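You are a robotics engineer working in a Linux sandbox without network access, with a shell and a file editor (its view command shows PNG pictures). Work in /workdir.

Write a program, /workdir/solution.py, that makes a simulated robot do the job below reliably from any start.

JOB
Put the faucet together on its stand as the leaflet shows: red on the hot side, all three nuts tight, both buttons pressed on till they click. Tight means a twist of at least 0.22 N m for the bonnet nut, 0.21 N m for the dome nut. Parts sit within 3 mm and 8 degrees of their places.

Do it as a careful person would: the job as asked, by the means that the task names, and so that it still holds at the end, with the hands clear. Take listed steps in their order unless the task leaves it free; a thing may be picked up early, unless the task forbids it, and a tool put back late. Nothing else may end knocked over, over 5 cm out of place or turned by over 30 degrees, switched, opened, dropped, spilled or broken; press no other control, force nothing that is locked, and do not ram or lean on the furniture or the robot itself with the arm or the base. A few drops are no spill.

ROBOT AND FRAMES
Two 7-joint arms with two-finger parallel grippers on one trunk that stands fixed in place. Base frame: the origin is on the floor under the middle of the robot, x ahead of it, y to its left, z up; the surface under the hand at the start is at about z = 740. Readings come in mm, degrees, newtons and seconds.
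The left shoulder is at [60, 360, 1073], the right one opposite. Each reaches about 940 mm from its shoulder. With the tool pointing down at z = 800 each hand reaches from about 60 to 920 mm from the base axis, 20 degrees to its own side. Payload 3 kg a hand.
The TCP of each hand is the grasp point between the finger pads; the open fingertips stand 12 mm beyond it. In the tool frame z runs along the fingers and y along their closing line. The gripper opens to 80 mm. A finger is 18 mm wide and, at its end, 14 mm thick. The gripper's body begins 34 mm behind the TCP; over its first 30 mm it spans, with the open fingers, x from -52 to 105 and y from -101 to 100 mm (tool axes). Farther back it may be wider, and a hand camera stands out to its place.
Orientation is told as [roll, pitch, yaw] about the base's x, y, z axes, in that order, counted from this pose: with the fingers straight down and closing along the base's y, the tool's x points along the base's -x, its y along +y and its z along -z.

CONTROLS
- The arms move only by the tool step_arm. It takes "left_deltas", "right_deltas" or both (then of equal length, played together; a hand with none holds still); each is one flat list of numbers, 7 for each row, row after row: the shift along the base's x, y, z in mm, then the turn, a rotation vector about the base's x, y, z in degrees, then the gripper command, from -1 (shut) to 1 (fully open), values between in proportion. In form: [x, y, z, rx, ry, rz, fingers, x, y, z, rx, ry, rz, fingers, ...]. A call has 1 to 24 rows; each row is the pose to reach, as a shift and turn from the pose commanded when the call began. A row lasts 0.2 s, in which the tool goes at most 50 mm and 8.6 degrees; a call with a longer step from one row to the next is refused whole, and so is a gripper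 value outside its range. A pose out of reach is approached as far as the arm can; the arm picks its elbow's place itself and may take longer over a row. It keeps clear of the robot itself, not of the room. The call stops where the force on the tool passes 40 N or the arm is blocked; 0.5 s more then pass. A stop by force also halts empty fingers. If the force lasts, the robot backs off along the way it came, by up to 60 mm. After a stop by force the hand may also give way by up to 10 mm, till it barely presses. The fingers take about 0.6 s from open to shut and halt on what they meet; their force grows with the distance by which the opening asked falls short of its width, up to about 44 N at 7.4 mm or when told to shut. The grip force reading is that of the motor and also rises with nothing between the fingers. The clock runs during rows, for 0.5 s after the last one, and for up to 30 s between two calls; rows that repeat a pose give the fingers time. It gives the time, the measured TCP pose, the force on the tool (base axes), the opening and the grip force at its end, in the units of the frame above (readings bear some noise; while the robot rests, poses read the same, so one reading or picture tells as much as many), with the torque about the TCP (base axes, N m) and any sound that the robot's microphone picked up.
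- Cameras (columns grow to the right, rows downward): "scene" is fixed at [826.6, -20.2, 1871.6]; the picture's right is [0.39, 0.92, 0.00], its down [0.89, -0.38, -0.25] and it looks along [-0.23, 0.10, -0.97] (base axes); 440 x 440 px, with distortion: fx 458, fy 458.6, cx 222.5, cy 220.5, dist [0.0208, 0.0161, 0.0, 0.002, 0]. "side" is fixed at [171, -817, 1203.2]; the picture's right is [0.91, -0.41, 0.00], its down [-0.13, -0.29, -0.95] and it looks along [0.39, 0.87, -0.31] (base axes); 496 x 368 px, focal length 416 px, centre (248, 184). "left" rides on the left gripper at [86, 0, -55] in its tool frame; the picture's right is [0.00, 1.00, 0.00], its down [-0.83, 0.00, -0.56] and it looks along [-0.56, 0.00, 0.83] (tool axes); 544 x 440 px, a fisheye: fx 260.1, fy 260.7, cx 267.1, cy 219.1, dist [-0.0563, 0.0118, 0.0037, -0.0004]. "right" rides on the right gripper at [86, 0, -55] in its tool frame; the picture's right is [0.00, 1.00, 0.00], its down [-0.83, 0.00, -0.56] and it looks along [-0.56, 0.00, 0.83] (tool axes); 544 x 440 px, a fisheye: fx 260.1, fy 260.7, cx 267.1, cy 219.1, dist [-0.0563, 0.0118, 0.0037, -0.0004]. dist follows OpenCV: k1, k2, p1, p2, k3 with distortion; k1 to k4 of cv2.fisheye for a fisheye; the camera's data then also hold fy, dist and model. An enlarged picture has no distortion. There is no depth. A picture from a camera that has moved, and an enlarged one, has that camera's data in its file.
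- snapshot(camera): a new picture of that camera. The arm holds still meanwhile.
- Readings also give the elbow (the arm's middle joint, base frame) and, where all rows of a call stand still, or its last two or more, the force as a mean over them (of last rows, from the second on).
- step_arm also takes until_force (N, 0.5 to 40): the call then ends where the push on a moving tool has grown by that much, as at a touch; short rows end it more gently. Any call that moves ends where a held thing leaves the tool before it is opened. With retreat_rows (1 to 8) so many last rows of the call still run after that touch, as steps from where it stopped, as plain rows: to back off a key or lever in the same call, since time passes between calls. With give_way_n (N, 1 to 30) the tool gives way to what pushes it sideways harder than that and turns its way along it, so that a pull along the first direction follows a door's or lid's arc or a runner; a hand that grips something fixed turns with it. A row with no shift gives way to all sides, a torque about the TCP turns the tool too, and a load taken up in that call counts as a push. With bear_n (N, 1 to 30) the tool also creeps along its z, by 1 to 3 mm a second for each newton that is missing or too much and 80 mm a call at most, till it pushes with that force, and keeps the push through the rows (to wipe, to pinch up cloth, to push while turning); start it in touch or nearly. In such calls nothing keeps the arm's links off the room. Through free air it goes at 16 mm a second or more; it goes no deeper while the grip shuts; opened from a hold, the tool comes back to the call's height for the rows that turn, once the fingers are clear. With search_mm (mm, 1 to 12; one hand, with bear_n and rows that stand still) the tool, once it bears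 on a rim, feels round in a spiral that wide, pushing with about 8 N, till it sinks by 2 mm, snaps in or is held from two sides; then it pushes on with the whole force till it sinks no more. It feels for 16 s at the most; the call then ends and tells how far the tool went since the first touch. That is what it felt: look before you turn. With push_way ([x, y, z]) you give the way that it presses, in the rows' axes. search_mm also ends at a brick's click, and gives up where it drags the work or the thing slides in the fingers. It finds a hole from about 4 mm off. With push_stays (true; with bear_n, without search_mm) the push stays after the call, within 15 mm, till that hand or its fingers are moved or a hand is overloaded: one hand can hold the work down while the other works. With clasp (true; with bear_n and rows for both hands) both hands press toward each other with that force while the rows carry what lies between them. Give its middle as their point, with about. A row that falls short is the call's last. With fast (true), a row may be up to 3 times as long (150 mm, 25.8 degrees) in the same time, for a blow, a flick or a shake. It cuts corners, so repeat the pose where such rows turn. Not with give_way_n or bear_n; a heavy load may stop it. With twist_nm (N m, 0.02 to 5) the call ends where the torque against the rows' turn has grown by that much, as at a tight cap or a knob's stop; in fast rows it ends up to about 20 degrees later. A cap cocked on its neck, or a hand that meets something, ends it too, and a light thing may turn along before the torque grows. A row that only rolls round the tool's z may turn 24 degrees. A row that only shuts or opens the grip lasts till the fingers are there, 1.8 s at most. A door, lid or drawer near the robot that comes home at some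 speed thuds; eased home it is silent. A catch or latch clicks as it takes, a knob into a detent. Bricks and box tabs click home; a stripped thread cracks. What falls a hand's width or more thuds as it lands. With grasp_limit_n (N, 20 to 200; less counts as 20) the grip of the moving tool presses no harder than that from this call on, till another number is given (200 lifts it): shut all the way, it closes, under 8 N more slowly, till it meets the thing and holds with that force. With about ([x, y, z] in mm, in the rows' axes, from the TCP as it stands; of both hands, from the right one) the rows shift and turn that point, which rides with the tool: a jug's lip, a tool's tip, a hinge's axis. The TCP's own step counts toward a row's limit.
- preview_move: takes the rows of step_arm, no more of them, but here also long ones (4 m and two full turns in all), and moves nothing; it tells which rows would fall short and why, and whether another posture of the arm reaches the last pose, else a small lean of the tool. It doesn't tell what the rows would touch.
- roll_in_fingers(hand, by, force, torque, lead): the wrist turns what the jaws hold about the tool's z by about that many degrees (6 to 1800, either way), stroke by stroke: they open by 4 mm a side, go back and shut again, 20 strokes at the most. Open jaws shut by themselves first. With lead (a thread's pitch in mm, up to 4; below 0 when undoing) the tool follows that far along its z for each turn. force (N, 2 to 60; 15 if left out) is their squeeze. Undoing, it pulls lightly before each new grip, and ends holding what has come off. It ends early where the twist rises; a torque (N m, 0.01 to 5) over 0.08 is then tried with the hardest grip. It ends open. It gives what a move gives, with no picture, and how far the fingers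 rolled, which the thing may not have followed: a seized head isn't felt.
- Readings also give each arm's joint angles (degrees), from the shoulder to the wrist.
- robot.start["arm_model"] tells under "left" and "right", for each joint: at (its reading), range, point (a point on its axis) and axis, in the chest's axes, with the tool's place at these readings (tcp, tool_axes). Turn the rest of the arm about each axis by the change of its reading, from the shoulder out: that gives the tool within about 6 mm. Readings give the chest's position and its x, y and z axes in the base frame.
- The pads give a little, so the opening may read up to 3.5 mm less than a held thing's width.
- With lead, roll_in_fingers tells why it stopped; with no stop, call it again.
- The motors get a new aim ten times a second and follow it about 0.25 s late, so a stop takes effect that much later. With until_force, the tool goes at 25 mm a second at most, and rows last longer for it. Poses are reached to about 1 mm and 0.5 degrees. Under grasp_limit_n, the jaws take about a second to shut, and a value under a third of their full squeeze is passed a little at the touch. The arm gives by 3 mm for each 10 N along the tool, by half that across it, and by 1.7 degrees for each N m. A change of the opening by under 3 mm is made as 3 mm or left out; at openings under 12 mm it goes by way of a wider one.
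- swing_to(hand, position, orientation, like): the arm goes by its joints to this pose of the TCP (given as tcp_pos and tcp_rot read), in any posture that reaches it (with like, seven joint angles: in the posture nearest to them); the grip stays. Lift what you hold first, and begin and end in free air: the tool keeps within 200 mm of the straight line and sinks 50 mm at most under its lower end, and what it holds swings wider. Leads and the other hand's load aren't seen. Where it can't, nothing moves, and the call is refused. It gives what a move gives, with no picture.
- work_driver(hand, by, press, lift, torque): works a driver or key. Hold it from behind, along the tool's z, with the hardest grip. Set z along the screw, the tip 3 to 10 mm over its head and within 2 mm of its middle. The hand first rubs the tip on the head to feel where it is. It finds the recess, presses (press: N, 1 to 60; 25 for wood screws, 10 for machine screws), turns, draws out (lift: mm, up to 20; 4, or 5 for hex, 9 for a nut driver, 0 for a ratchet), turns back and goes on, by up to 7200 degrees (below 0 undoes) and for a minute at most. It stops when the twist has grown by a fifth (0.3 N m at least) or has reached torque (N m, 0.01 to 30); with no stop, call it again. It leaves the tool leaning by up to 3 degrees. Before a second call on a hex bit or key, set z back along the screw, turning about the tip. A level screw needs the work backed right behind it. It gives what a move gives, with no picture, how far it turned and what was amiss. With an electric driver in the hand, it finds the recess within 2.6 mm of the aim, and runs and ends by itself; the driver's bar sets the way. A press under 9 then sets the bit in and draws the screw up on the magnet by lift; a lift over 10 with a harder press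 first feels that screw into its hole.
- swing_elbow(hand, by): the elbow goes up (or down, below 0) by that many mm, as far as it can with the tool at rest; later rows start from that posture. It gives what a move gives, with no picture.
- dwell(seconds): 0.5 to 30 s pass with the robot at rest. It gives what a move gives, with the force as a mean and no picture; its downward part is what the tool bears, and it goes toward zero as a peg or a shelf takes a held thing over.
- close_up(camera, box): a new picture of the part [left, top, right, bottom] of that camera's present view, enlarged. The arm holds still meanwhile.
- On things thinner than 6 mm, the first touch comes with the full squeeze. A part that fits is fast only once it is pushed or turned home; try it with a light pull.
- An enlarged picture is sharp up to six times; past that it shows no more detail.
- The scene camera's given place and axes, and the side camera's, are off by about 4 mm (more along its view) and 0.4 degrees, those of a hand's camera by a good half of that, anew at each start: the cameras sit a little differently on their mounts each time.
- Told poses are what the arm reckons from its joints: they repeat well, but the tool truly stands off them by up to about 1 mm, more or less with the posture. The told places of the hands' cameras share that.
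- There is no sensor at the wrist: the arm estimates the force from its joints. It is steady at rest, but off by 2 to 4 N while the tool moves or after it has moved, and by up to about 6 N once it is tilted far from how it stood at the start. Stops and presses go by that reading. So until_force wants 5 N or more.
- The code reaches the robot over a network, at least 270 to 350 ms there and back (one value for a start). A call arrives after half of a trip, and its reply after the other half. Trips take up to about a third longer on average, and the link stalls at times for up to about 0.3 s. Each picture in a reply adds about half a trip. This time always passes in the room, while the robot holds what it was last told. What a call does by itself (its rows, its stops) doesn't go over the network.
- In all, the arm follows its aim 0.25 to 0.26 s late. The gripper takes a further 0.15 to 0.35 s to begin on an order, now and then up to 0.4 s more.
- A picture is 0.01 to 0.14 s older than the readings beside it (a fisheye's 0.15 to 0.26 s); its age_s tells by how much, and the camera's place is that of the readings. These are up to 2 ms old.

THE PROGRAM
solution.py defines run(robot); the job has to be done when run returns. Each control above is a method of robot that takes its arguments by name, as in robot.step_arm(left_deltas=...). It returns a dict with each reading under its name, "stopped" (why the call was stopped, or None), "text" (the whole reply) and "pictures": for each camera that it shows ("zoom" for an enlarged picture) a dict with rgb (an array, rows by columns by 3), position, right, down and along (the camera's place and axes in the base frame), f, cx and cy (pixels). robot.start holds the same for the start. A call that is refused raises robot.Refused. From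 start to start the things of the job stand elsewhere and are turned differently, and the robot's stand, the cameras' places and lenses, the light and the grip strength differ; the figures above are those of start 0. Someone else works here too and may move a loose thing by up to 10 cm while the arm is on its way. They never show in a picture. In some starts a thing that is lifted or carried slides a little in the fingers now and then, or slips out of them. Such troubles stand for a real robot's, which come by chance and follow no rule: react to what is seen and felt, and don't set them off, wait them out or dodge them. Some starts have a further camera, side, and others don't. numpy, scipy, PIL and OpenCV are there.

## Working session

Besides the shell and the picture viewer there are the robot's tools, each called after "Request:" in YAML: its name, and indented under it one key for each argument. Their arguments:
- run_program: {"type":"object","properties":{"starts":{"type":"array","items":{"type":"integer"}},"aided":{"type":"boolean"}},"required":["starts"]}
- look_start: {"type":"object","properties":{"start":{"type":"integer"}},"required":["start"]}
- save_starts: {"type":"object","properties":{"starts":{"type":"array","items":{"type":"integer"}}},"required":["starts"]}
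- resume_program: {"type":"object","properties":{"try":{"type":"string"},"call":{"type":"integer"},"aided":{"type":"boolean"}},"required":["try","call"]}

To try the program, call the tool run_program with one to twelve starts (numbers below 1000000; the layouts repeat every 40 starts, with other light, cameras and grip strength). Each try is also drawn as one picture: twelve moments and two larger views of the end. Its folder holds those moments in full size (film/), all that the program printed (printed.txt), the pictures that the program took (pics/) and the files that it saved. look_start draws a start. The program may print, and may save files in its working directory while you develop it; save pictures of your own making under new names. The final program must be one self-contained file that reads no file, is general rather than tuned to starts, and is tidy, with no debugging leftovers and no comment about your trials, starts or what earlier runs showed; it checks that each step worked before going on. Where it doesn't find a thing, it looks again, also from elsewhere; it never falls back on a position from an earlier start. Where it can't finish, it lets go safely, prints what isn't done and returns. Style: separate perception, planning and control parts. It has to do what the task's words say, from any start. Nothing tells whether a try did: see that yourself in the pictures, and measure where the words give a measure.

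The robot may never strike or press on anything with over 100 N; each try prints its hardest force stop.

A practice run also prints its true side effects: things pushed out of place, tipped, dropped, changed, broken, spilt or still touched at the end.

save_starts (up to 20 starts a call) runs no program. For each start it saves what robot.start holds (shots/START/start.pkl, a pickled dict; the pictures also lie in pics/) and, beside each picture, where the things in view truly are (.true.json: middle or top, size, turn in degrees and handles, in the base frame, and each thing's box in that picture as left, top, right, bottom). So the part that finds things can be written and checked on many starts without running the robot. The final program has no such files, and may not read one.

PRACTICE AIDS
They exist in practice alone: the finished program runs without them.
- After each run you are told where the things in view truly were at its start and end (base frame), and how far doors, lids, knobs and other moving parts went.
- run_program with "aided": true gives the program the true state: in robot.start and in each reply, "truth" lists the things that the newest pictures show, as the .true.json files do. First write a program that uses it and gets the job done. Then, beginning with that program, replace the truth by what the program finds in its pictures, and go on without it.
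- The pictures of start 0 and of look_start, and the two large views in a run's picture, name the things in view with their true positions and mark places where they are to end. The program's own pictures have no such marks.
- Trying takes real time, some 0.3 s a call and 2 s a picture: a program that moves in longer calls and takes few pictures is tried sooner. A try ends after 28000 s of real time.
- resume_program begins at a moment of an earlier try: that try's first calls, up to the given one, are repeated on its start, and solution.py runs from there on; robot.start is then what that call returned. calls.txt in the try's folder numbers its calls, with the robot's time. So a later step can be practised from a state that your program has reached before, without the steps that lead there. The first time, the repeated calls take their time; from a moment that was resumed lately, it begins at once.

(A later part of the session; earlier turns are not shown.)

View /tmp/m1.png

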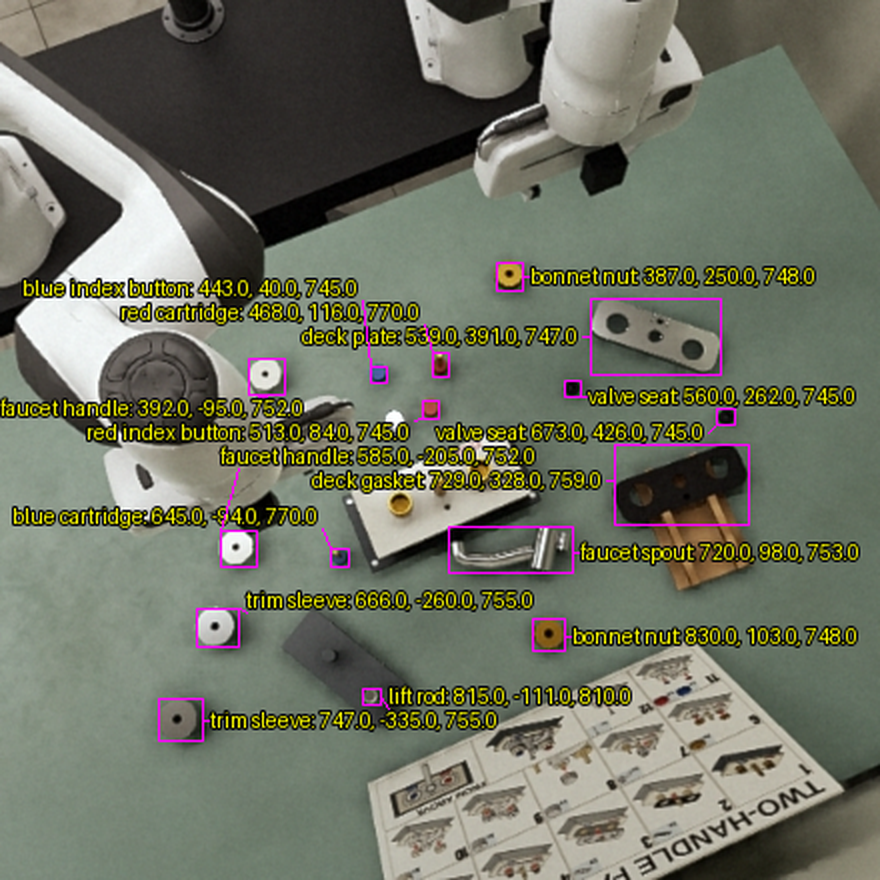

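```bash
cd /workdir/dev; wc -l p*.py; cat p1_geometry.py p2_shapes.py
```

```text
  170 p1_geometry.py
  198 p2_shapes.py
  431 p3_perception.py
  403 p4_planning.py
  218 p5_control.py
  406 p6_job.py
 1826 total
"""Put a two-handle faucet together on its stand, in the leaflet's order.

Parts of the program: geometry, shapes (the parts' drawings), perception (finding
shapes in the hand cameras' pictures), planning (grasps that are free and in reach),
control (the arms' motions) and the job's steps.  Units: mm, degrees, N and N m.
"""
from contextlib import suppress
from dataclasses import dataclass, field, replace
from functools import cached_property

import cv2
import numpy as np
from scipy.spatial import cKDTree
from scipy.spatial.transform import Rotation

# ======================================================================== geometry

X, Y, Z = np.eye(3)
TOOL_DOWN = np.diag([-1.0, 1.0, -1.0])


def unit(v):
    v = np.asarray(v, float)
    return v / np.maximum(np.linalg.norm(v, axis=-1, keepdims=True), 1e-9)


def turn(rotvec):
    """The rotation matrix of a rotation vector in degrees."""
    return Rotation.from_rotvec(rotvec, degrees=True).as_matrix()


def rotvec_of(rotation):
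    return Rotation.from_matrix(rotation).as_rotvec(degrees=True)


def turn_between(a, b):
    """The least rotation that takes direction a to direction b."""
    axis = np.cross(a, b)
    return turn(unit(axis) * np.degrees(np.arctan2(np.linalg.norm(axis), np.dot(a, b))))


def frame(position=(0, 0, 0), rotation=None):
    pose = np.eye(4)
    pose[:3, 3] = position
    if rotation is not None:
        pose[:3, :3] = rotation
    return pose


def inverse(pose):
    return frame(-pose[:3, 3] @ pose[:3, :3], pose[:3, :3].T)


def carry(pose, points):
    """Points of a frame, told in that frame's parent."""
    return np.asarray(points, float) @ pose[:3, :3].T + pose[:3, 3]


def shifted(pose, shift):
    return frame(pose[:3, 3] + shift, pose[:3, :3])


def at_height(pose, z):
    return shifted(pose, Z * (z - pose[2, 3]))


def heading(direction):
    return np.degrees(np.arctan2(direction[1], direction[0]))


def tilt_of(pose):
    return np.degrees(np.arccos(np.clip(pose[2, 2], -1, 1)))


def apart(a, b):
    """The level distance between two poses."""
    return np.linalg.norm(a[:2, 3] - b[:2, 3])


def wrap(angle, period=360.0):
    return (angle + period / 2) % period - period / 2


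def ramp(value, low, high):
    return np.clip((value - low) / (high - low), 0, 1)


class Cylinder:
    def __init__(self, start, end, radius):
        self.start, self.end, self.radius = np.array(start, float), np.array(end, float), radius
        self.length = np.linalg.norm(self.end - self.start)
        self.axis = unit(self.end - self.start)
        bulge = radius * np.sqrt(np.maximum(1 - self.axis ** 2, 0))
        self.bounds = np.minimum(self.start, self.end) - bulge, np.maximum(self.start, self.end) + bulge

    def distance(self, points):
        offset = points - (self.start + self.end) / 2
        along = offset @ self.axis
        out = np.sqrt(np.maximum(np.sum(offset ** 2, -1) - along ** 2, 0)) - self.radius
        past = np.abs(along) - self.length / 2
        return np.hypot(np.maximum(out, 0), np.maximum(past, 0)) + np.minimum(np.maximum(out, past), 0)

    def skin(self, spacing):
        rings = [(self.radius, z) for z in np.linspace(0, self.length, int(self.length / spacing) + 2)]
        rings += [(r, z) for r in np.arange(1, self.radius, spacing) for z in (0, self.length)]
        points = np.vstack([circle(r, z, count=max(6, int(6.3 * r / spacing)))[0] for r, z in rings])
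        return carry(frame(self.start, turn_between(Z, self.axis)), points)

    def outline(self, eye):
        """The two straight edges that an eye sees at the cylinder's sides."""
        toward = eye - self.start - self.axis * ((eye - self.start) @ self.axis)
        near = min(self.radius / max(np.linalg.norm(toward), 1e-6), 1.0)
        across = np.cross(self.axis, unit(toward)) * np.sqrt(1 - near ** 2)
        sides = [self.radius * (unit(toward) * near + way * across) for way in (1, -1)]
        return [line(self.start + side, self.end + side, 2.5) for side in sides]


class Box:
    def __init__(self, low, high):
        self.bounds = self.low, self.high = np.array(low, float), np.array(high, float)

    def distance(self, points):
        past = np.maximum(self.low - points, points - self.high)
        return np.linalg.norm(np.maximum(past, 0), axis=-1) + np.minimum(past.max(-1), 0)

    def skin(self, spacing):
        ticks = [np.linspace(a, b, int((b - a) / spacing) + 2) for a, b in zip(self.low, self.high)]
        points = np.stack(np.meshgrid(*ticks), -1).reshape(-1, 3)
        return points[self.distance(points) > -1e-6]


def line(start, end, spacing=4.0):
    """An edge, as points and their tangents."""
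    start, end = np.array(start, float), np.array(end, float)
    count = max(2, int(np.linalg.norm(end - start) / spacing))
    steps = (np.arange(count)[:, None] + 0.5) / count
    return start + steps * (end - start), np.tile(unit(end - start), (count, 1))


def loop(points):
    return points, unit(np.roll(points, -1, 0) - np.roll(points, 1, 0))


def circle(radius, z, x=0.0, y=0.0, count=36, lobes=0, depth=0.0):
    angle = (np.arange(count) + 0.5) * 2 * np.pi / count
    radius = radius - depth * (1 + np.cos(lobes * angle)) / 2
    return loop(np.stack([x + radius * np.cos(angle), y + radius * np.sin(angle), z + 0 * angle], 1))


def rectangle(x0, x1, y0, y1, z, spacing=4.0, corner=0.0):
    return [line((x0 + corner, y, z), (x1 - corner, y, z), spacing) for y in (y0, y1)] + \
           [line((x, y0 + corner, z), (x, y1 - corner, z), spacing) for x in (x0, x1)]


def patch(x0, x1, y0, y1, z, spacing=3.0):
    """Points that fill a level rectangle."""
    xs, ys = np.meshgrid(np.arange(x0 + 1, x1, spacing), np.arange(y0 + 1, y1, spacing))
    return np.stack([xs.ravel(), ys.ravel(), np.full(xs.size, float(z))], 1)


def band(inner, outer, z, x=0.0, y=0.0):
    """Points that fill a level ring."""
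    return np.vstack([circle(r, z, x, y, max(8, int(3 * r)))[0] for r in np.arange(inner, outer + 0.1, 1.5)])


def border(x0, x1, y0, y1, z):
    """Points just outside a level rectangle."""
    return np.vstack([edge[0] for gap in (4, 7) for edge in rectangle(x0 - gap, x1 + gap, y0 - gap, y1 + gap, z)])


# ========================================================================== shapes

TABLE_Z = 740.0
DECK_HEIGHT = 50.0
VALVE_Y, VALVE_TOP, POST_TOP, ROD_X = 51.0, 30.0, 75.0, 22.0


@dataclass(eq=False)
class Shape:
    """A rigid thing in its own frame: z is up and 0 at its foot."""
    name: str
    solids: list
    edges: list = field(default_factory=list)      # sharp edges, as points and tangents
    barrels: list = field(default_factory=list)    # cylinders whose sides show as edges
    paint: list = field(default_factory=list)      # (colour, weight, points); below 0: not that colour
    period: float = 0.0                            # it looks the same after this turn; 0 if round
    rests: tuple = (frame(),)                      # its poses when it lies at the table's origin
    spacing: float = 4.0                           # of the points that stand for its surface
    leans: bool = False                            # it is long enough to lie half on something else

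    @cached_property
    def skin(self):
        return np.vstack([solid.skin(self.spacing) for solid in self.solids])

    @cached_property
    def middle(self):
        """The middle of its main colour, else of its body."""
        points = self.paint[0][2] if self.paint else self.skin
        return (points.min(0) + points.max(0)) / 2

    @cached_property
    def height(self):
        return self.skin[:, 2].max()

    @cached_property
    def radius(self):
        return np.linalg.norm(self.skin[:, :2], axis=1).max()

    @cached_property
    def span(self):
        """How far round its middle a picture of it should reach."""
        return np.abs(self.skin - self.middle).max() + 14

    def distance(self, points):
        return np.min([solid.distance(points) for solid in self.solids], axis=0)

    def outline(self, eye):
        curves = self.edges + [edge for barrel in self.barrels for edge in barrel.outline(eye)]
        return np.vstack([curve[0] for curve in curves]), np.vstack([curve[1] for curve in curves])


def upright(radius, low, high, x=0.0, y=0.0):
    return Cylinder((x, y, low), (x, y, high), radius)


def disc_paint(colour, inner, outer, z):
    return [(colour, 1.0, band(inner + 1.5, outer - 1.5, z)), (colour, -1.0, band(outer + 4, outer + 7, z))]


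def make_stand():
    """Its origin is where the post meets the deck; the hot side is +y and the spout points to -x."""
    valves = [upright(13.8, 0, VALVE_TOP, y=y) for y in (VALVE_Y, -VALVE_Y)]
    hot, cold = (-40.5, -29.7, 34.2, 67.9, 0), (-40.5, -29.7, -67.9, -34.2, 0)
    deck = (-42.2, 46, -100, 100, 0)
    blank = patch(*deck, spacing=5)
    return Shape(
        'stand',
        [Box((-42.2, -100, -10), (46, 100, 0)), Box((-35, -90, -46), (39, 90, -10)),
         Box((-52, -115, -50), (52, 115, -45)), upright(7.9, 0, 63), upright(5, 63, POST_TOP), *valves],
        rectangle(*deck) + rectangle(*hot, 2) + rectangle(*cold, 2),
        [upright(7.8, 14, 58)] + [upright(13.75, 13, 27, y=y) for y in (VALVE_Y, -VALVE_Y)],
        [('white', 0.6, blank[(np.abs(blank[:, 0] - 2) > 22) | (np.abs(blank[:, 1]) > 75)]),
         ('white', -0.6, border(*deck)), ('red', 0.25, patch(*hot)), ('blue', 0.25, patch(*cold)),
         ('brass', 0.2, np.vstack([band(1, 9, 0, y=y) for y in (VALVE_Y, 0, -VALVE_Y)]))],
        360, (frame(Z * DECK_HEIGHT),))


def make_strip(name, colour, thickness, ribs=()):
    """The gasket and the deck plate: the origin is the middle hole, and the small hole lies at +x."""
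    holes = [(14.7, 0, VALVE_Y), (14.7, 0, -VALVE_Y), (8.7, 0, 0), (4.0, ROD_X, 0)]
    outer = (-24, 31, -83, 83, thickness)
    face = patch(-22, 30, -78, 79, thickness)
    for radius, x, y in holes:
        face = face[np.hypot(face[:, 0] - x, face[:, 1] - y) > radius + 1.5]
    return Shape(
        name, [Box((-24, -83, 0), (31, 83, thickness)), *ribs],
        rectangle(*outer, corner=16) + [circle(r, thickness, x, y, 32 if r > 5 else 20) for r, x, y in holes],
        [], [(colour, 1.0, face), (colour, -0.5, border(*outer)),
             (colour, -0.5, np.vstack([band(1, 10, thickness, y=y) for y in (VALVE_Y, -VALVE_Y)]))],
        360, leans=True)


def make_cartridge(colour):
    return Shape(
        colour + ' cartridge', [upright(9.9, 0, 20), upright(4, 20, 59)],
        [circle(9.8, 19.3), circle(3.9, 58.2, count=16)],
        [upright(9.9, 9, 19), upright(4, 24, 57)], disc_paint(colour, 2.5, 10, 16))


def make_button(colour):
    return Shape(colour + ' button', [upright(10.9, 0, 9.3), upright(9.4, 9.3, 11)],
                 [circle(9.4, 11), circle(10.9, 9.3), circle(10.9, 4.8), circle(10.9, 0)],
                 [upright(10.9, 1, 9)], disc_paint(colour, -0.5, 11, 9))


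def make_spout():
    """Its origin is under the hub; the outlet is at -x and the lift rod's guide at +x."""
    bends = [(-13, 0, 29.3), (-60, 0, 50.5), (-95, 0, 55.7), (-105, 0, 38)]
    tubes = [Cylinder(a, b, 9.8) for a, b in zip(bends, bends[1:])]
    solids = [upright(15, 0, 49), upright(7.5, 0, 19, ROD_X), *tubes]
    plane = patch(-130, 45, -15, 85, 0, 2.0)[:, [0, 2, 1]]
    gap = np.min([solid.distance(plane) for solid in solids], axis=0)
    rests = tuple(frame(Z * 15, turn(Y * -3.3) @ turn(X * way)) for way in (90, -90))
    return Shape(
        'spout', solids, [circle(15, 0), circle(15, 49), circle(8.1, 49, count=24),
                          circle(7.5, 0, ROD_X, count=16), circle(7.5, 19, ROD_X, count=16)],
        solids, [('pale', 1.0, plane[gap < -3]), ('pale', -1.0, plane[(gap > 3) & (gap < 9)])], 360, rests, leans=True)


STAND = make_stand()
GASKET = make_strip('gasket', 'black', 3)
PLATE = make_strip('deck plate', 'pale', 9, [Box((18, y - 1.5, 9), (30, y + 1.5, 14)) for y in (-10, 10)])
SEAT = Shape('valve seat', [upright(9.9, 0, 10)], [circle(9.8, 9.7), circle(9.8, 0.3), circle(4.9, 10, count=20)],
             [upright(9.9, 1, 9)], disc_paint('black', 3, 10, 6))
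CARTRIDGES = {colour: make_cartridge(colour) for colour in ('red', 'blue')}
BONNET = Shape('bonnet nut', [upright(17, 0, 16)],
               [circle(18, 15.7, count=72, lobes=12, depth=1.2), circle(5.3, 15.7, count=24)],
               [], disc_paint('brass', 6, 17, 16), 30)
SPOUT = make_spout()
DOME = Shape('dome nut', [upright(14, 0, 14.8), upright(11, 14.8, 18)],
             [circle(11, 18), circle(14, 14.8), circle(13.8, 0)], [], disc_paint('pale', -0.5, 13, 16))
SLEEVE = Shape('trim sleeve', [upright(22.4, 0, 30)], [circle(22.2, 29.8, count=60), circle(5.3, 30, count=24)],
               [], disc_paint('pale', 6, 22, 30))
HANDLE = Shape('handle', [upright(20.5, 0, 24)],
               [circle(21, 23.8, count=64, lobes=8, depth=1.2), circle(4.5, 24, count=24)],
               [], disc_paint('pale', 5, 20, 24), 45)
BUTTONS = {colour: make_button(colour) for colour in ('red', 'blue')}
ROD = Shape('lift rod', [upright(2.6, 0, 100.7), upright(7.3, 100.7, 113.5), upright(5.5, 113.5, 116)],
            [circle(2.6, 0), circle(7.3, 100.7), circle(7.3, 113.5), circle(5.5, 116)],
            [upright(2.6, 2, 98), upright(7.3, 102, 113)])
ROD_SOCKET = np.array([55.0, 0.0, 12.0])
HOLDER = Shape('rod holder', [Box((-75, -30, 0), (75, 30, 10)), upright(12, 10, 38, ROD_SOCKET[0]),
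                              upright(7, 10, 33, -20.5)],
               [*rectangle(-75, 75, -30, 30, 10), circle(12, 38, ROD_SOCKET[0]), circle(7, 33, -20.5)], [],
               [('dark', 1.0, patch(-74, 75, -29, 30, 10)), ('dark', -1.0, border(-75, 75, -30, 30, 10))], 360)
RACK = Shape('rack', [Box((-75, -50, 0), (75, 50, 6))] + [Box((-75, y - 5, 6), (75, y + 5, 18)) for y in (-30, 30)],
             rectangle(-75, 75, -50, 50, 6) + [edge for y in (-30, 30) for edge in rectangle(-75, 75, y - 5, y + 5, 18)],
             [], [('brass', 1.0, patch(-74, 75, -49, 50, 8)), ('brass', -1.0, border(-75, 75, -50, 50, 8))], 180)
LEAFLET = Shape('leaflet', [Box((0, -210, 0), (4, 210, 300))],
                [line((0, -210, 0), (0, 210, 0), 8)] + [line((0, y, 0), (0, y, 90)) for y in (-210, 210)], [],
                [('white', 1.0, patch(2, 14, -205, 205, 0)[:, [2, 1, 0]]),
                 ('white', -0.7, patch(-28, -6, -205, 205, 0)[:, [2, 1, 0]]),
                 ('white', -0.3, np.vstack([patch(2, 14, y, y + 24, 0) for y in (-240, 216)])[:, [2, 1, 0]])],
                360, (frame(Z * 2, turn(Y * 35)),), spacing=12)

LOOSE_PARTS = {GASKET: 1, PLATE: 1, SEAT: 2, CARTRIDGES['red']: 1, CARTRIDGES['blue']: 1, BONNET: 2, SPOUT: 1,
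               DOME: 1, SLEEVE: 2, HANDLE: 2, BUTTONS['red']: 1, BUTTONS['blue']: 1}


@dataclass(eq=False)
class Thing:
    shape: Shape
    pose: np.ndarray
    score: float = 0.0

    @property
    def position(self):
        return self.pose[:3, 3]

    @property
    def skin(self):
        return carry(self.pose, self.shape.skin)

    @property
    def middle(self):
        return carry(self.pose, self.shape.middle)

    def distance(self, points):
        return self.shape.distance(carry(inverse(self.pose), points))


FINGERTIP = 12.0
PALM = [Box((-20, -101, -62), (20, 101, -35)), Box((-29, -102, -112), (29, 102, -62)),
        Box((-53, -15, -86), (-28, 15, -45)), Box((73, -16, -88), (111, 16, -49)), Box((28, -8, -102), (76, 8, -70)),
        upright(55, -260, -112)]


def gripper(opening):
    """The hand's shape in the tool frame."""
    fingers = []
    for way in (1, -1):
        for width, inner, outer, back, front in ((9, 0, 14.5, -9, FINGERTIP), (10.5, 6, 21, -18, -9),
                                                 (11, 10, 27, -36, -18)):
            near, far = sorted(way * (opening / 2 + y) for y in (inner, outer))
            fingers.append(Box((-width, near, back), (width, far, front)))
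    return Shape('gripper', fingers + PALM)
```

```bash
cd /workdir/dev; cat p3_perception.py
```

```text
# ====================================================================== perception

EDGE_CONTRAST = 1.6     # grey levels a pixel: weaker slopes are grain


class Camera:
    """What has been learned about a hand's camera."""

    def __init__(self):
        self.mount = frame()                        # its true place in the frame that it is told to have
        self.table_colour = np.full(3, 128.0)


def pose_of_picture(picture):
    return frame(picture['position'], np.stack([picture[key] for key in ('right', 'down', 'along')], 1))


class View:
    """An enlarged picture (so without distortion), with the hand that took it."""

    def __init__(self, picture, camera, hand=None):
        self.rgb = picture['rgb'].astype(np.float32)
        self.told = pose_of_picture(picture)
        self.focal, self.centre = picture['f'], np.array([picture['cx'], picture['cy']])
        self.camera, self.hand = camera, hand
        self.size = np.array(self.rgb.shape[1::-1])

    @property
    def pose(self):
        return self.told @ self.camera.mount

    @property
    def eye(self):
        return self.pose[:3, 3]

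    @cached_property
    def smooth(self):
        return cv2.GaussianBlur(self.rgb, (0, 0), 0.9)

    @cached_property
    def slopes(self):
        soft = cv2.GaussianBlur(self.rgb, (0, 0), 1.5)
        return [cv2.Sobel(soft, -1, dx, 1 - dx, scale=1 / 8) for dx in (1, 0)]

    @cached_property
    def colours(self):
        """How much each pixel is of each colour, judged against the green table."""
        r, g, b = np.log((cv2.GaussianBlur(self.rgb, (0, 0), 1.2) + 8) / (self.camera.table_colour + 8)).T
        warm, cool, light = (r - g).T, (b - g).T, np.maximum(np.maximum(r, g), b).T
        red = ramp(warm + 0.8 * np.minimum(cool, 0), 0.3, 0.55)
        blue = ramp(cool - warm, 0.25, 0.5)
        brass = ramp(-cool, 0.17, 0.33) * (1 - red)
        black = ramp(-light, 0.7, 1.0) * (1 - brass) * (1 - red) * (1 - blue)
        plain = np.clip(1 - red - blue - brass - black, 0, 1)
        grey = ramp(warm + 0.3 * cool, 0.0, 0.13) * plain
        maps = dict(red=red, blue=blue, brass=brass, black=black,
                    pale=np.maximum(grey, ramp(light, 0.15, 0.5) * plain),
                    white=grey * ramp(light, -0.1, 0.15), dark=grey * ramp(-light, 0.05, 0.25) + black,
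                    green=plain - grey)
        return {name: np.ascontiguousarray(value, np.float32) for name, value in maps.items()}

    def project(self, points):
        """The pixels of points of the base frame, and the size of a pixel there."""
        local = carry(inverse(self.pose), points)
        depth = np.maximum(local[..., 2:], 1e-3)
        return self.centre + self.focal * local[..., :2] / depth, depth[..., 0] / self.focal

    def margin(self, pixels):
        return np.minimum(pixels, self.size - 1 - pixels).min(-1)

    def shows(self, point, margin=10):
        return self.margin(self.project(point)[0]) > margin

    def hidden(self, points, screens, owner=None):
        """Which of the points lie behind one of the screens, the thing that they belong to, or the hand."""
        steps = np.geomspace(0.8, 130, 36)[None, :, None]
        rays = points[:, None] + steps * unit(self.eye - points)[:, None]
        blocked = np.zeros(len(points), bool)
        for thing in screens:
            blocked |= (thing.distance(rays) < 0.05 * steps[..., 0] - 0.5).any(1)
        if owner is not None:
            blocked |= (owner.distance(rays) < -0.25).any(1)
        if self.hand is not None:
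            lengths = np.minimum(np.arange(50, 140, 2.5), np.linalg.norm(points - self.eye, axis=1)[:, None] - 0.8)
            local = carry(inverse(self.hand.pose), self.eye + lengths[..., None] * unit(points - self.eye)[:, None])
            blocked |= np.min([solid.distance(local) for solid in self.hand.shape.solids[:7]], axis=(0, 2)) < 0.5
        return blocked


def sample(image, pixels):
    pixels = np.clip(pixels, -1e4, 1e4).astype(np.float32)
    return cv2.remap(image, pixels[..., 0], pixels[..., 1], cv2.INTER_LINEAR, borderMode=cv2.BORDER_REPLICATE)


class Trace:
    """The visible edges of a thing, as they should lie in one view."""

    def __init__(self, view, thing, screens=()):
        self.view = view
        points, tangents = thing.shape.outline(carry(inverse(thing.pose), view.eye))
        seen = view.margin(view.project(carry(thing.pose, points))[0]) > 4
        seen[seen] = ~view.hidden(carry(thing.pose, points[seen]), screens, thing)
        self.own, self.tangents = points[seen], tangents[seen]
        self.place(thing.pose)

    def place(self, pose):
        self.points = carry(pose, self.own)
        self.pixels, self.scale = self.view.project(self.points)
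        self.along = unit(self.view.project(self.points + 0.1 * self.tangents @ pose[:3, :3].T)[0] - self.pixels)
        self.normals = np.stack([-self.along[:, 1], self.along[:, 0]], 1)
        # How far each edge moves across itself in the picture (in mm at its depth) as its point moves.
        camera = self.view.pose[:3, :3]
        slant = np.sum(self.normals * (self.pixels - self.view.centre), 1) / self.view.focal
        self.pull = np.column_stack([self.normals, -slant]) @ camera.T

    def measure(self, reach):
        """How far (mm) across each edge the picture's own edge lies, and whether there is one."""
        span = max(2.0, reach / np.median(self.scale))
        steps = np.arange(-np.ceil(span) - 1.5, np.ceil(span) + 1.6, 0.5)
        across = self.pixels[:, None] + self.normals[:, None] * steps[None, :, None]
        profile = sum(sample(self.view.smooth, across + k * self.along[:, None]) for k in (-2, -1, 0, 1, 2)) / 5
        slope = np.linalg.norm(profile[:, 2:] - profile[:, :-2], axis=2) / np.sqrt(3)
        before, middle, after = slope[:, :-2], slope[:, 1:-1], slope[:, 2:]
        steps = steps[2:-2]
        peaks = np.sqrt(middle) * (middle >= np.maximum(before, after)) * np.exp(-0.5 * (steps / span) ** 2)
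        pick = np.arange(len(peaks)), peaks.argmax(1)
        bend = np.minimum(before[pick] - 2 * middle[pick] + after[pick], -1e-6)
        offset = steps[pick[1]] + 0.25 * (before[pick] - after[pick]) / bend
        return offset * self.scale, (peaks[pick] > 0) & (middle[pick] > EDGE_CONTRAST)

    def agreement(self):
        """For each point, how well an edge of the picture lies on it: 0 to 1."""
        offset, found = self.measure(0.8)
        return found * np.exp(-0.5 * (offset / np.maximum(0.35, 0.6 * self.scale)) ** 2)

    def support(self, shifts):
        """The summed strength of the picture's edges under the trace, for each shift of the thing."""
        pixels = self.view.project(self.points + shifts[:, None])[0]
        slope = sum(sample(image, pixels) * self.normals[:, k, None] for k, image in enumerate(self.view.slopes))
        return np.tanh(np.linalg.norm(slope, axis=2) / 8).sum(1)


def traces_of(thing, views, screens=()):
    return [trace for trace in (Trace(view, thing, screens) for view in views) if len(trace.own) >= 8]


def small_move(change):
    return frame(change[:3], turn(change[3:]))


def levers(pull, arms, axes):
    return np.hstack([pull @ axes, np.radians(np.cross(arms, pull)) @ axes])


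def fit(thing, views, slack, screens=(), reach=2.5, pivot=None, camera=None):
    """The thing moved till its edges lie on the pictures' edges; its score tells how well they do.

    slack is how far it may plausibly be off: three shifts and three turns in the pivot's frame.
    Given a camera (the one that took the views), its mount is fitted along with the thing.
    """
    slack = np.maximum(np.concatenate([slack, [2.5, 2.5, 2.5, 0.3, 0.3, 0.3] if camera else []]), 1e-3)
    change, result = np.zeros(len(slack)), Thing(thing.shape, thing.pose)
    pivot = frame(thing.position) if pivot is None else pivot
    traces = traces_of(result, views, screens)
    for round_, now in enumerate(np.geomspace(reach, 0.5, 8)):
        if round_ == 4:
            traces = traces_of(result, views, screens)
        if not traces:
            return result
        rows, misses, weights, tolerances = [], [], [], []
        for trace in traces:
            offset, found = trace.measure(now)
            row = levers(trace.pull, trace.points - pivot[:3, 3], pivot[:3, :3])
            if camera:
                row = np.hstack([row, -levers(trace.pull, trace.points - trace.view.eye, trace.view.pose[:3, :3])])
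            rows.append(row)
            misses.append(offset)
            weights.append(found * min(1.0, 30 / len(offset)) / (0.06 + 0.3 * trace.scale) ** 2)
            tolerances.append(np.maximum(now / 3, 0.4 * trace.scale))
        rows, misses, weights, tolerances = map(np.concatenate, (rows, misses, weights, tolerances))
        step = np.zeros(len(slack))
        for _ in range(6):
            trust = weights / (1 + ((misses - rows @ step) / tolerances) ** 2)
            step = np.linalg.solve(rows.T @ (rows * trust[:, None]) + np.diag(slack ** -2.0),
                                   rows.T @ (trust * misses) - change / slack ** 2)
        change += step
        result.pose = pivot @ small_move(change[:6]) @ inverse(pivot) @ thing.pose
        if camera:
            camera.mount = small_move(change[6:])
        for trace in traces:
            trace.place(result.pose)
    agreement = np.concatenate([trace.agreement() for trace in traces])
    result.score = agreement.sum() / max(len(agreement), 30)
    return result


def confirms(view, thing, screens=()):
    """The share of a thing's edges that a view bears out; 1 if it shows too few of them to tell."""
    trace = Trace(view, thing, screens)
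    return trace.agreement().mean() if len(trace.own) >= 25 else 1.0


def slide_onto_edges(thing, views, shifts, screens=()):
    """The thing at that one of the shifts where the most edges lie under its own."""
    traces = traces_of(thing, views, screens)
    if not traces:
        return Thing(thing.shape, thing.pose)
    support = sum(trace.support(shifts) for trace in traces) / max(30, sum(len(trace.own) for trace in traces))
    return Thing(thing.shape, shifted(thing.pose, shifts[support.argmax()]), support.max())


def grid(first, second, span, spacing):
    """Shifts that fill a square along two directions."""
    ticks = np.arange(-span, span + 1e-6, spacing)
    return (ticks[:, None, None] * first + ticks[None, :, None] * second).reshape(-1, 3)


def paint_score(thing, views, screens=()):
    """How well the colours in the views suit the thing: about 1 at best."""
    total = 0.0
    for colour, weight, points in thing.shape.paint:
        points = carry(thing.pose, points[::len(points) // 80 + 1])
        values = []
        for view in views:
            pixels = view.project(points)[0]
            seen = (view.margin(pixels) > 1) & ~view.hidden(points, screens)
            values.append(sample(view.colours[colour], pixels[None])[0][seen])
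        values = np.concatenate(values)
        total += weight * (values.mean() if len(values) else 0.0)
    return total


class Mosaic:
    """The views' colours, laid out on level planes as if seen from straight above."""

    low, high, spacing = np.array([240.0, -760.0]), np.array([1060.0, 760.0]), 2.5

    def __init__(self, views):
        self.views = views
        ticks = [np.arange(a, b, self.spacing) for a, b in zip(self.low, self.high)]
        self.cells = np.stack(np.meshgrid(*ticks, [0.0], indexing='ij'), -1)[:, :, 0]
        self.planes = {}

    def layer(self, colour, z):
        z = 8 * round(z / 8)
        if z not in self.planes:
            cells, looks = self.cells + Z * z, []
            for view in self.views:
                pixels = view.project(cells)[0].astype(np.float32)
                weight = ramp(view.margin(pixels), 0, 15) * unit(view.eye - cells)[..., 2] ** 10
                looks.append((view, pixels, weight.astype(np.float32)))
            self.planes[z] = looks
        looks = self.planes[z]
        return sum(sample(view.colours[colour], pixels) * weight for view, pixels, weight in looks) / \
            np.maximum(sum(weight for _, _, weight in looks), 1e-6)

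    @cached_property
    def table(self):
        """The cells that lie well inside the table's edges."""
        green = cv2.morphologyEx((self.layer('green', TABLE_Z) > 0.4).astype(np.uint8), cv2.MORPH_OPEN, np.ones((9, 9)))
        if not green.any():
            return green == 0
        return cv2.erode(cv2.fillConvexPoly(green, cv2.convexHull(cv2.findNonZero(green)), 1), np.ones((21, 21))) > 0

    def candidates(self, shape, count, known=(), floor=TABLE_Z):
        """The poses on a level floor, clear of known things, at which the colours suit the shape best."""
        best = np.full(self.cells.shape[:2], -np.inf)
        chosen, poses = np.zeros(best.shape, int), []
        height = carry(shape.rests[0], shape.middle)[2]
        layers = {colour: self.layer(colour, floor + height) for colour in {entry[0] for entry in shape.paint}}
        for rest in shape.rests:
            for yaw in np.arange(0, shape.period, 5) if shape.period > 90 else [0]:
                pose = frame(rotation=turn(Z * yaw)) @ shifted(rest, -carry(rest, shape.middle) * (X + Y))
                score = sum(cv2.filter2D(layer, -1, self.kernel(shape, pose, colour), borderType=cv2.BORDER_CONSTANT)
                            for colour, layer in layers.items())
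                chosen[score > best] = len(poses)
                best = np.maximum(best, score)
                poses.append(pose)
        best[~self.table] = -np.inf
        best -= 0.5 * self.footprints(known, floor)
        found = []
        for _ in range(count):
            cell = np.unravel_index(best.argmax(), best.shape)
            if best[cell] < 0.15:
                break
            found.append(Thing(shape, shifted(poses[chosen[cell]], self.cells[cell] + Z * floor), best[cell]))
            best[np.linalg.norm(self.cells - self.cells[cell], axis=2) < min(shape.radius + 4, 30)] = -np.inf
        return found

    def footprints(self, things, floor):
        """The cells over which one of the things stands higher than a floor."""
        taken = np.zeros(self.cells.shape[:2], np.uint8)
        for thing in things:
            for solid in thing.shape.solids:
                skin = carry(thing.pose, solid.skin(thing.shape.spacing))
                cells = np.rint((skin[skin[:, 2] > floor + 1, :2] - self.low) / self.spacing).astype(np.int32)
                if len(cells):
                    cv2.fillConvexPoly(taken, cv2.convexHull(cells[:, ::-1].copy()), 1)
        return taken

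    def kernel(self, shape, pose, colour):
        entries = [(weight, np.rint(carry(pose, points)[:, :2] / self.spacing).astype(int))
                   for name, weight, points in shape.paint if name == colour]
        half = np.max([np.abs(cells).max(0) for _, cells in entries], axis=0)
        kernel = np.zeros(2 * half + 1, np.float32)
        for weight, cells in entries:
            np.add.at(kernel, tuple((cells + half).T), weight / len(cells))
        return kernel


def facing(views, thing, count=3):
    """Those of the views that show a thing best."""
    shown = [view for view in views if view.shows(thing.middle)]
    return sorted(shown, key=lambda view: np.linalg.norm(view.eye - thing.middle))[:count]


def about_middle(thing, rotation):
    middle = thing.middle
    return Thing(thing.shape, frame(middle) @ frame(rotation=rotation) @ frame(-middle) @ thing.pose)


def rested(thing):
    """A long thing raised or lowered till it touches the table."""
    return Thing(thing.shape, shifted(thing.pose, Z * (TABLE_Z - thing.skin[:, 2].min())))


def variants(guess):
    """The turns and leans that the colours alone can't tell from a guess."""
    shape = guess.shape
    if shape.period <= 90:
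        return [about_middle(guess, turn(Z * shape.period * k / 3)) for k in range(3 if shape.period else 1)]
    yaws = (0, -3, 3) if shape is SPOUT or shape.period < 360 else (0, -3, 3, 180, 177, 183)
    things = [about_middle(guess, turn(Z * yaw)) for yaw in yaws]
    if shape is PLATE:
        leans = [X * a for a in (-8, 8)] + [Y * a for a in (-20, -10, 10, 20)]
        things += [rested(about_middle(thing, turn(thing.pose[:3, :3] @ lean))) for thing in things for lean in leans]
    if shape is SPOUT:
        things += [rested(about_middle(thing, turn(np.cross(thing.pose[:3, 0], Z) * a)))
                   for thing in things for a in (-9, 9)]
    return things


def refit(thing, views, screens=(), reach=2.5):
    """A lying thing fitted to the views; its score is the product of its edges' and its colours'."""
    shape = thing.shape
    lean = 5 if shape.leans else 0
    close = sum(np.linalg.norm(view.eye - thing.middle) < 250 for view in views)
    rise = 3 if shape.leans else 1.0 * (close > 1)
    thing = fit(thing, views, [4, 4, rise, lean, lean, 6 if shape.period else 0], screens, reach)
    if shape.paint:
        thing.score *= ramp(paint_score(thing, views, screens), 0.0, 0.45)
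    return thing


def settle(guesses, views, screens=(), spread=6):
    """The best fit that lies near one of the guesses."""
    slid = [slide_onto_edges(guess, views, grid(X, Y, spread, 1.2), screens) for guess in guesses]
    slid.sort(key=lambda thing: -thing.score)
    return max((refit(thing, views, screens) for thing in slid[:4]), key=lambda thing: thing.score)


def overlap(a, b):
    return max(np.mean(b.distance(a.skin) < -1), np.mean(a.distance(b.skin) < -1)) > 0.15


def recognise(wanted, mosaic, known, least=0.3, floor=TABLE_Z):
    """The wanted shapes (with their numbers) as far as the mosaic's views show them clear of known things."""
    fits = []
    for shape, number in wanted.items():
        for guess in mosaic.candidates(shape, number + 3, known, floor):
            views = facing(mosaic.views, guess)
            if views:
                fits.append(settle(variants(guess), views, known))
    found = []
    for thing in sorted(fits, key=lambda thing: -thing.score):
        if thing.score > least and sum(other.shape is thing.shape for other in found) < wanted[thing.shape] \
                and not any(overlap(thing, other) for other in [*known, *found]):
            found.append(thing)
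    return found


class Scene:
    """What is known to be on the table."""

    def __init__(self):
        self.stand = {}         # its pose as each hand sees it
        self.furniture = []     # the leaflet, the rack and the rod's holder
        self.loose = []         # the parts that lie about
        self.built = []         # the parts on the stand, in its frame

    def things(self, side, without=None, built=None):
        """All things but one, as a hand sees them, with all or so many of the parts on the stand."""
        stand = self.stand[side]
        faucet = [Thing(STAND, stand)] + [Thing(part.shape, stand @ part.pose) for part in self.built[:built]]
        return [thing for thing in faucet + self.furniture + self.loose if thing is not without]

    def around(self, side, thing, span=150):
        """The other things that may hide one."""
        return [other for other in self.things(side, thing) if other.distance(thing.middle) < span]

    def missing(self, held=()):
        """The parts whose places aren't known, with their numbers."""
        known = [thing.shape for thing in [*self.loose, *self.built, *held]]
        return {shape: number - known.count(shape) for shape, number in LOOSE_PARTS.items()
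                if number > known.count(shape)}

    def take_stock(self, side, mosaic):
        """Find the furniture and the parts that are still unknown."""
        if GASKET in self.missing():
            self.loose += recognise({GASKET: 1}, mosaic, self.things(side), floor=TABLE_Z + RACK.height)
        have = [thing.shape for thing in self.furniture]
        self.furniture += recognise({shape: 1 for shape in (LEAFLET, RACK, HOLDER) if shape not in have},
                                    mosaic, self.things(side))
        if ROD not in [thing.shape for thing in self.loose + self.built]:
            self.loose += [Thing(ROD, holder.pose @ frame(ROD_SOCKET)) for holder in self.furniture
                           if holder.shape is HOLDER]
        self.loose += recognise(self.missing(), mosaic, self.things(side))

    def review(self, side, view):
        """Forget the parts that a view shows to be gone, and look in it for the missing ones."""
        count = len(self.loose)
        for thing in [thing for thing in self.loose if thing.shape is not ROD]:
            others = self.around(side, thing)
            spots = carry(thing.pose, thing.shape.paint[0][2][::7])
            if view.shows(spots, 15).all() and view.hidden(spots, others).mean() < 0.2:
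                if refit(thing, [view], others).score < 0.2 and settle([thing], [view], others).score < 0.25:
                    self.loose.remove(thing)
        if len(self.loose) < count:
            self.loose += recognise(self.missing(), Mosaic([view]), self.things(side), 0.45)
```

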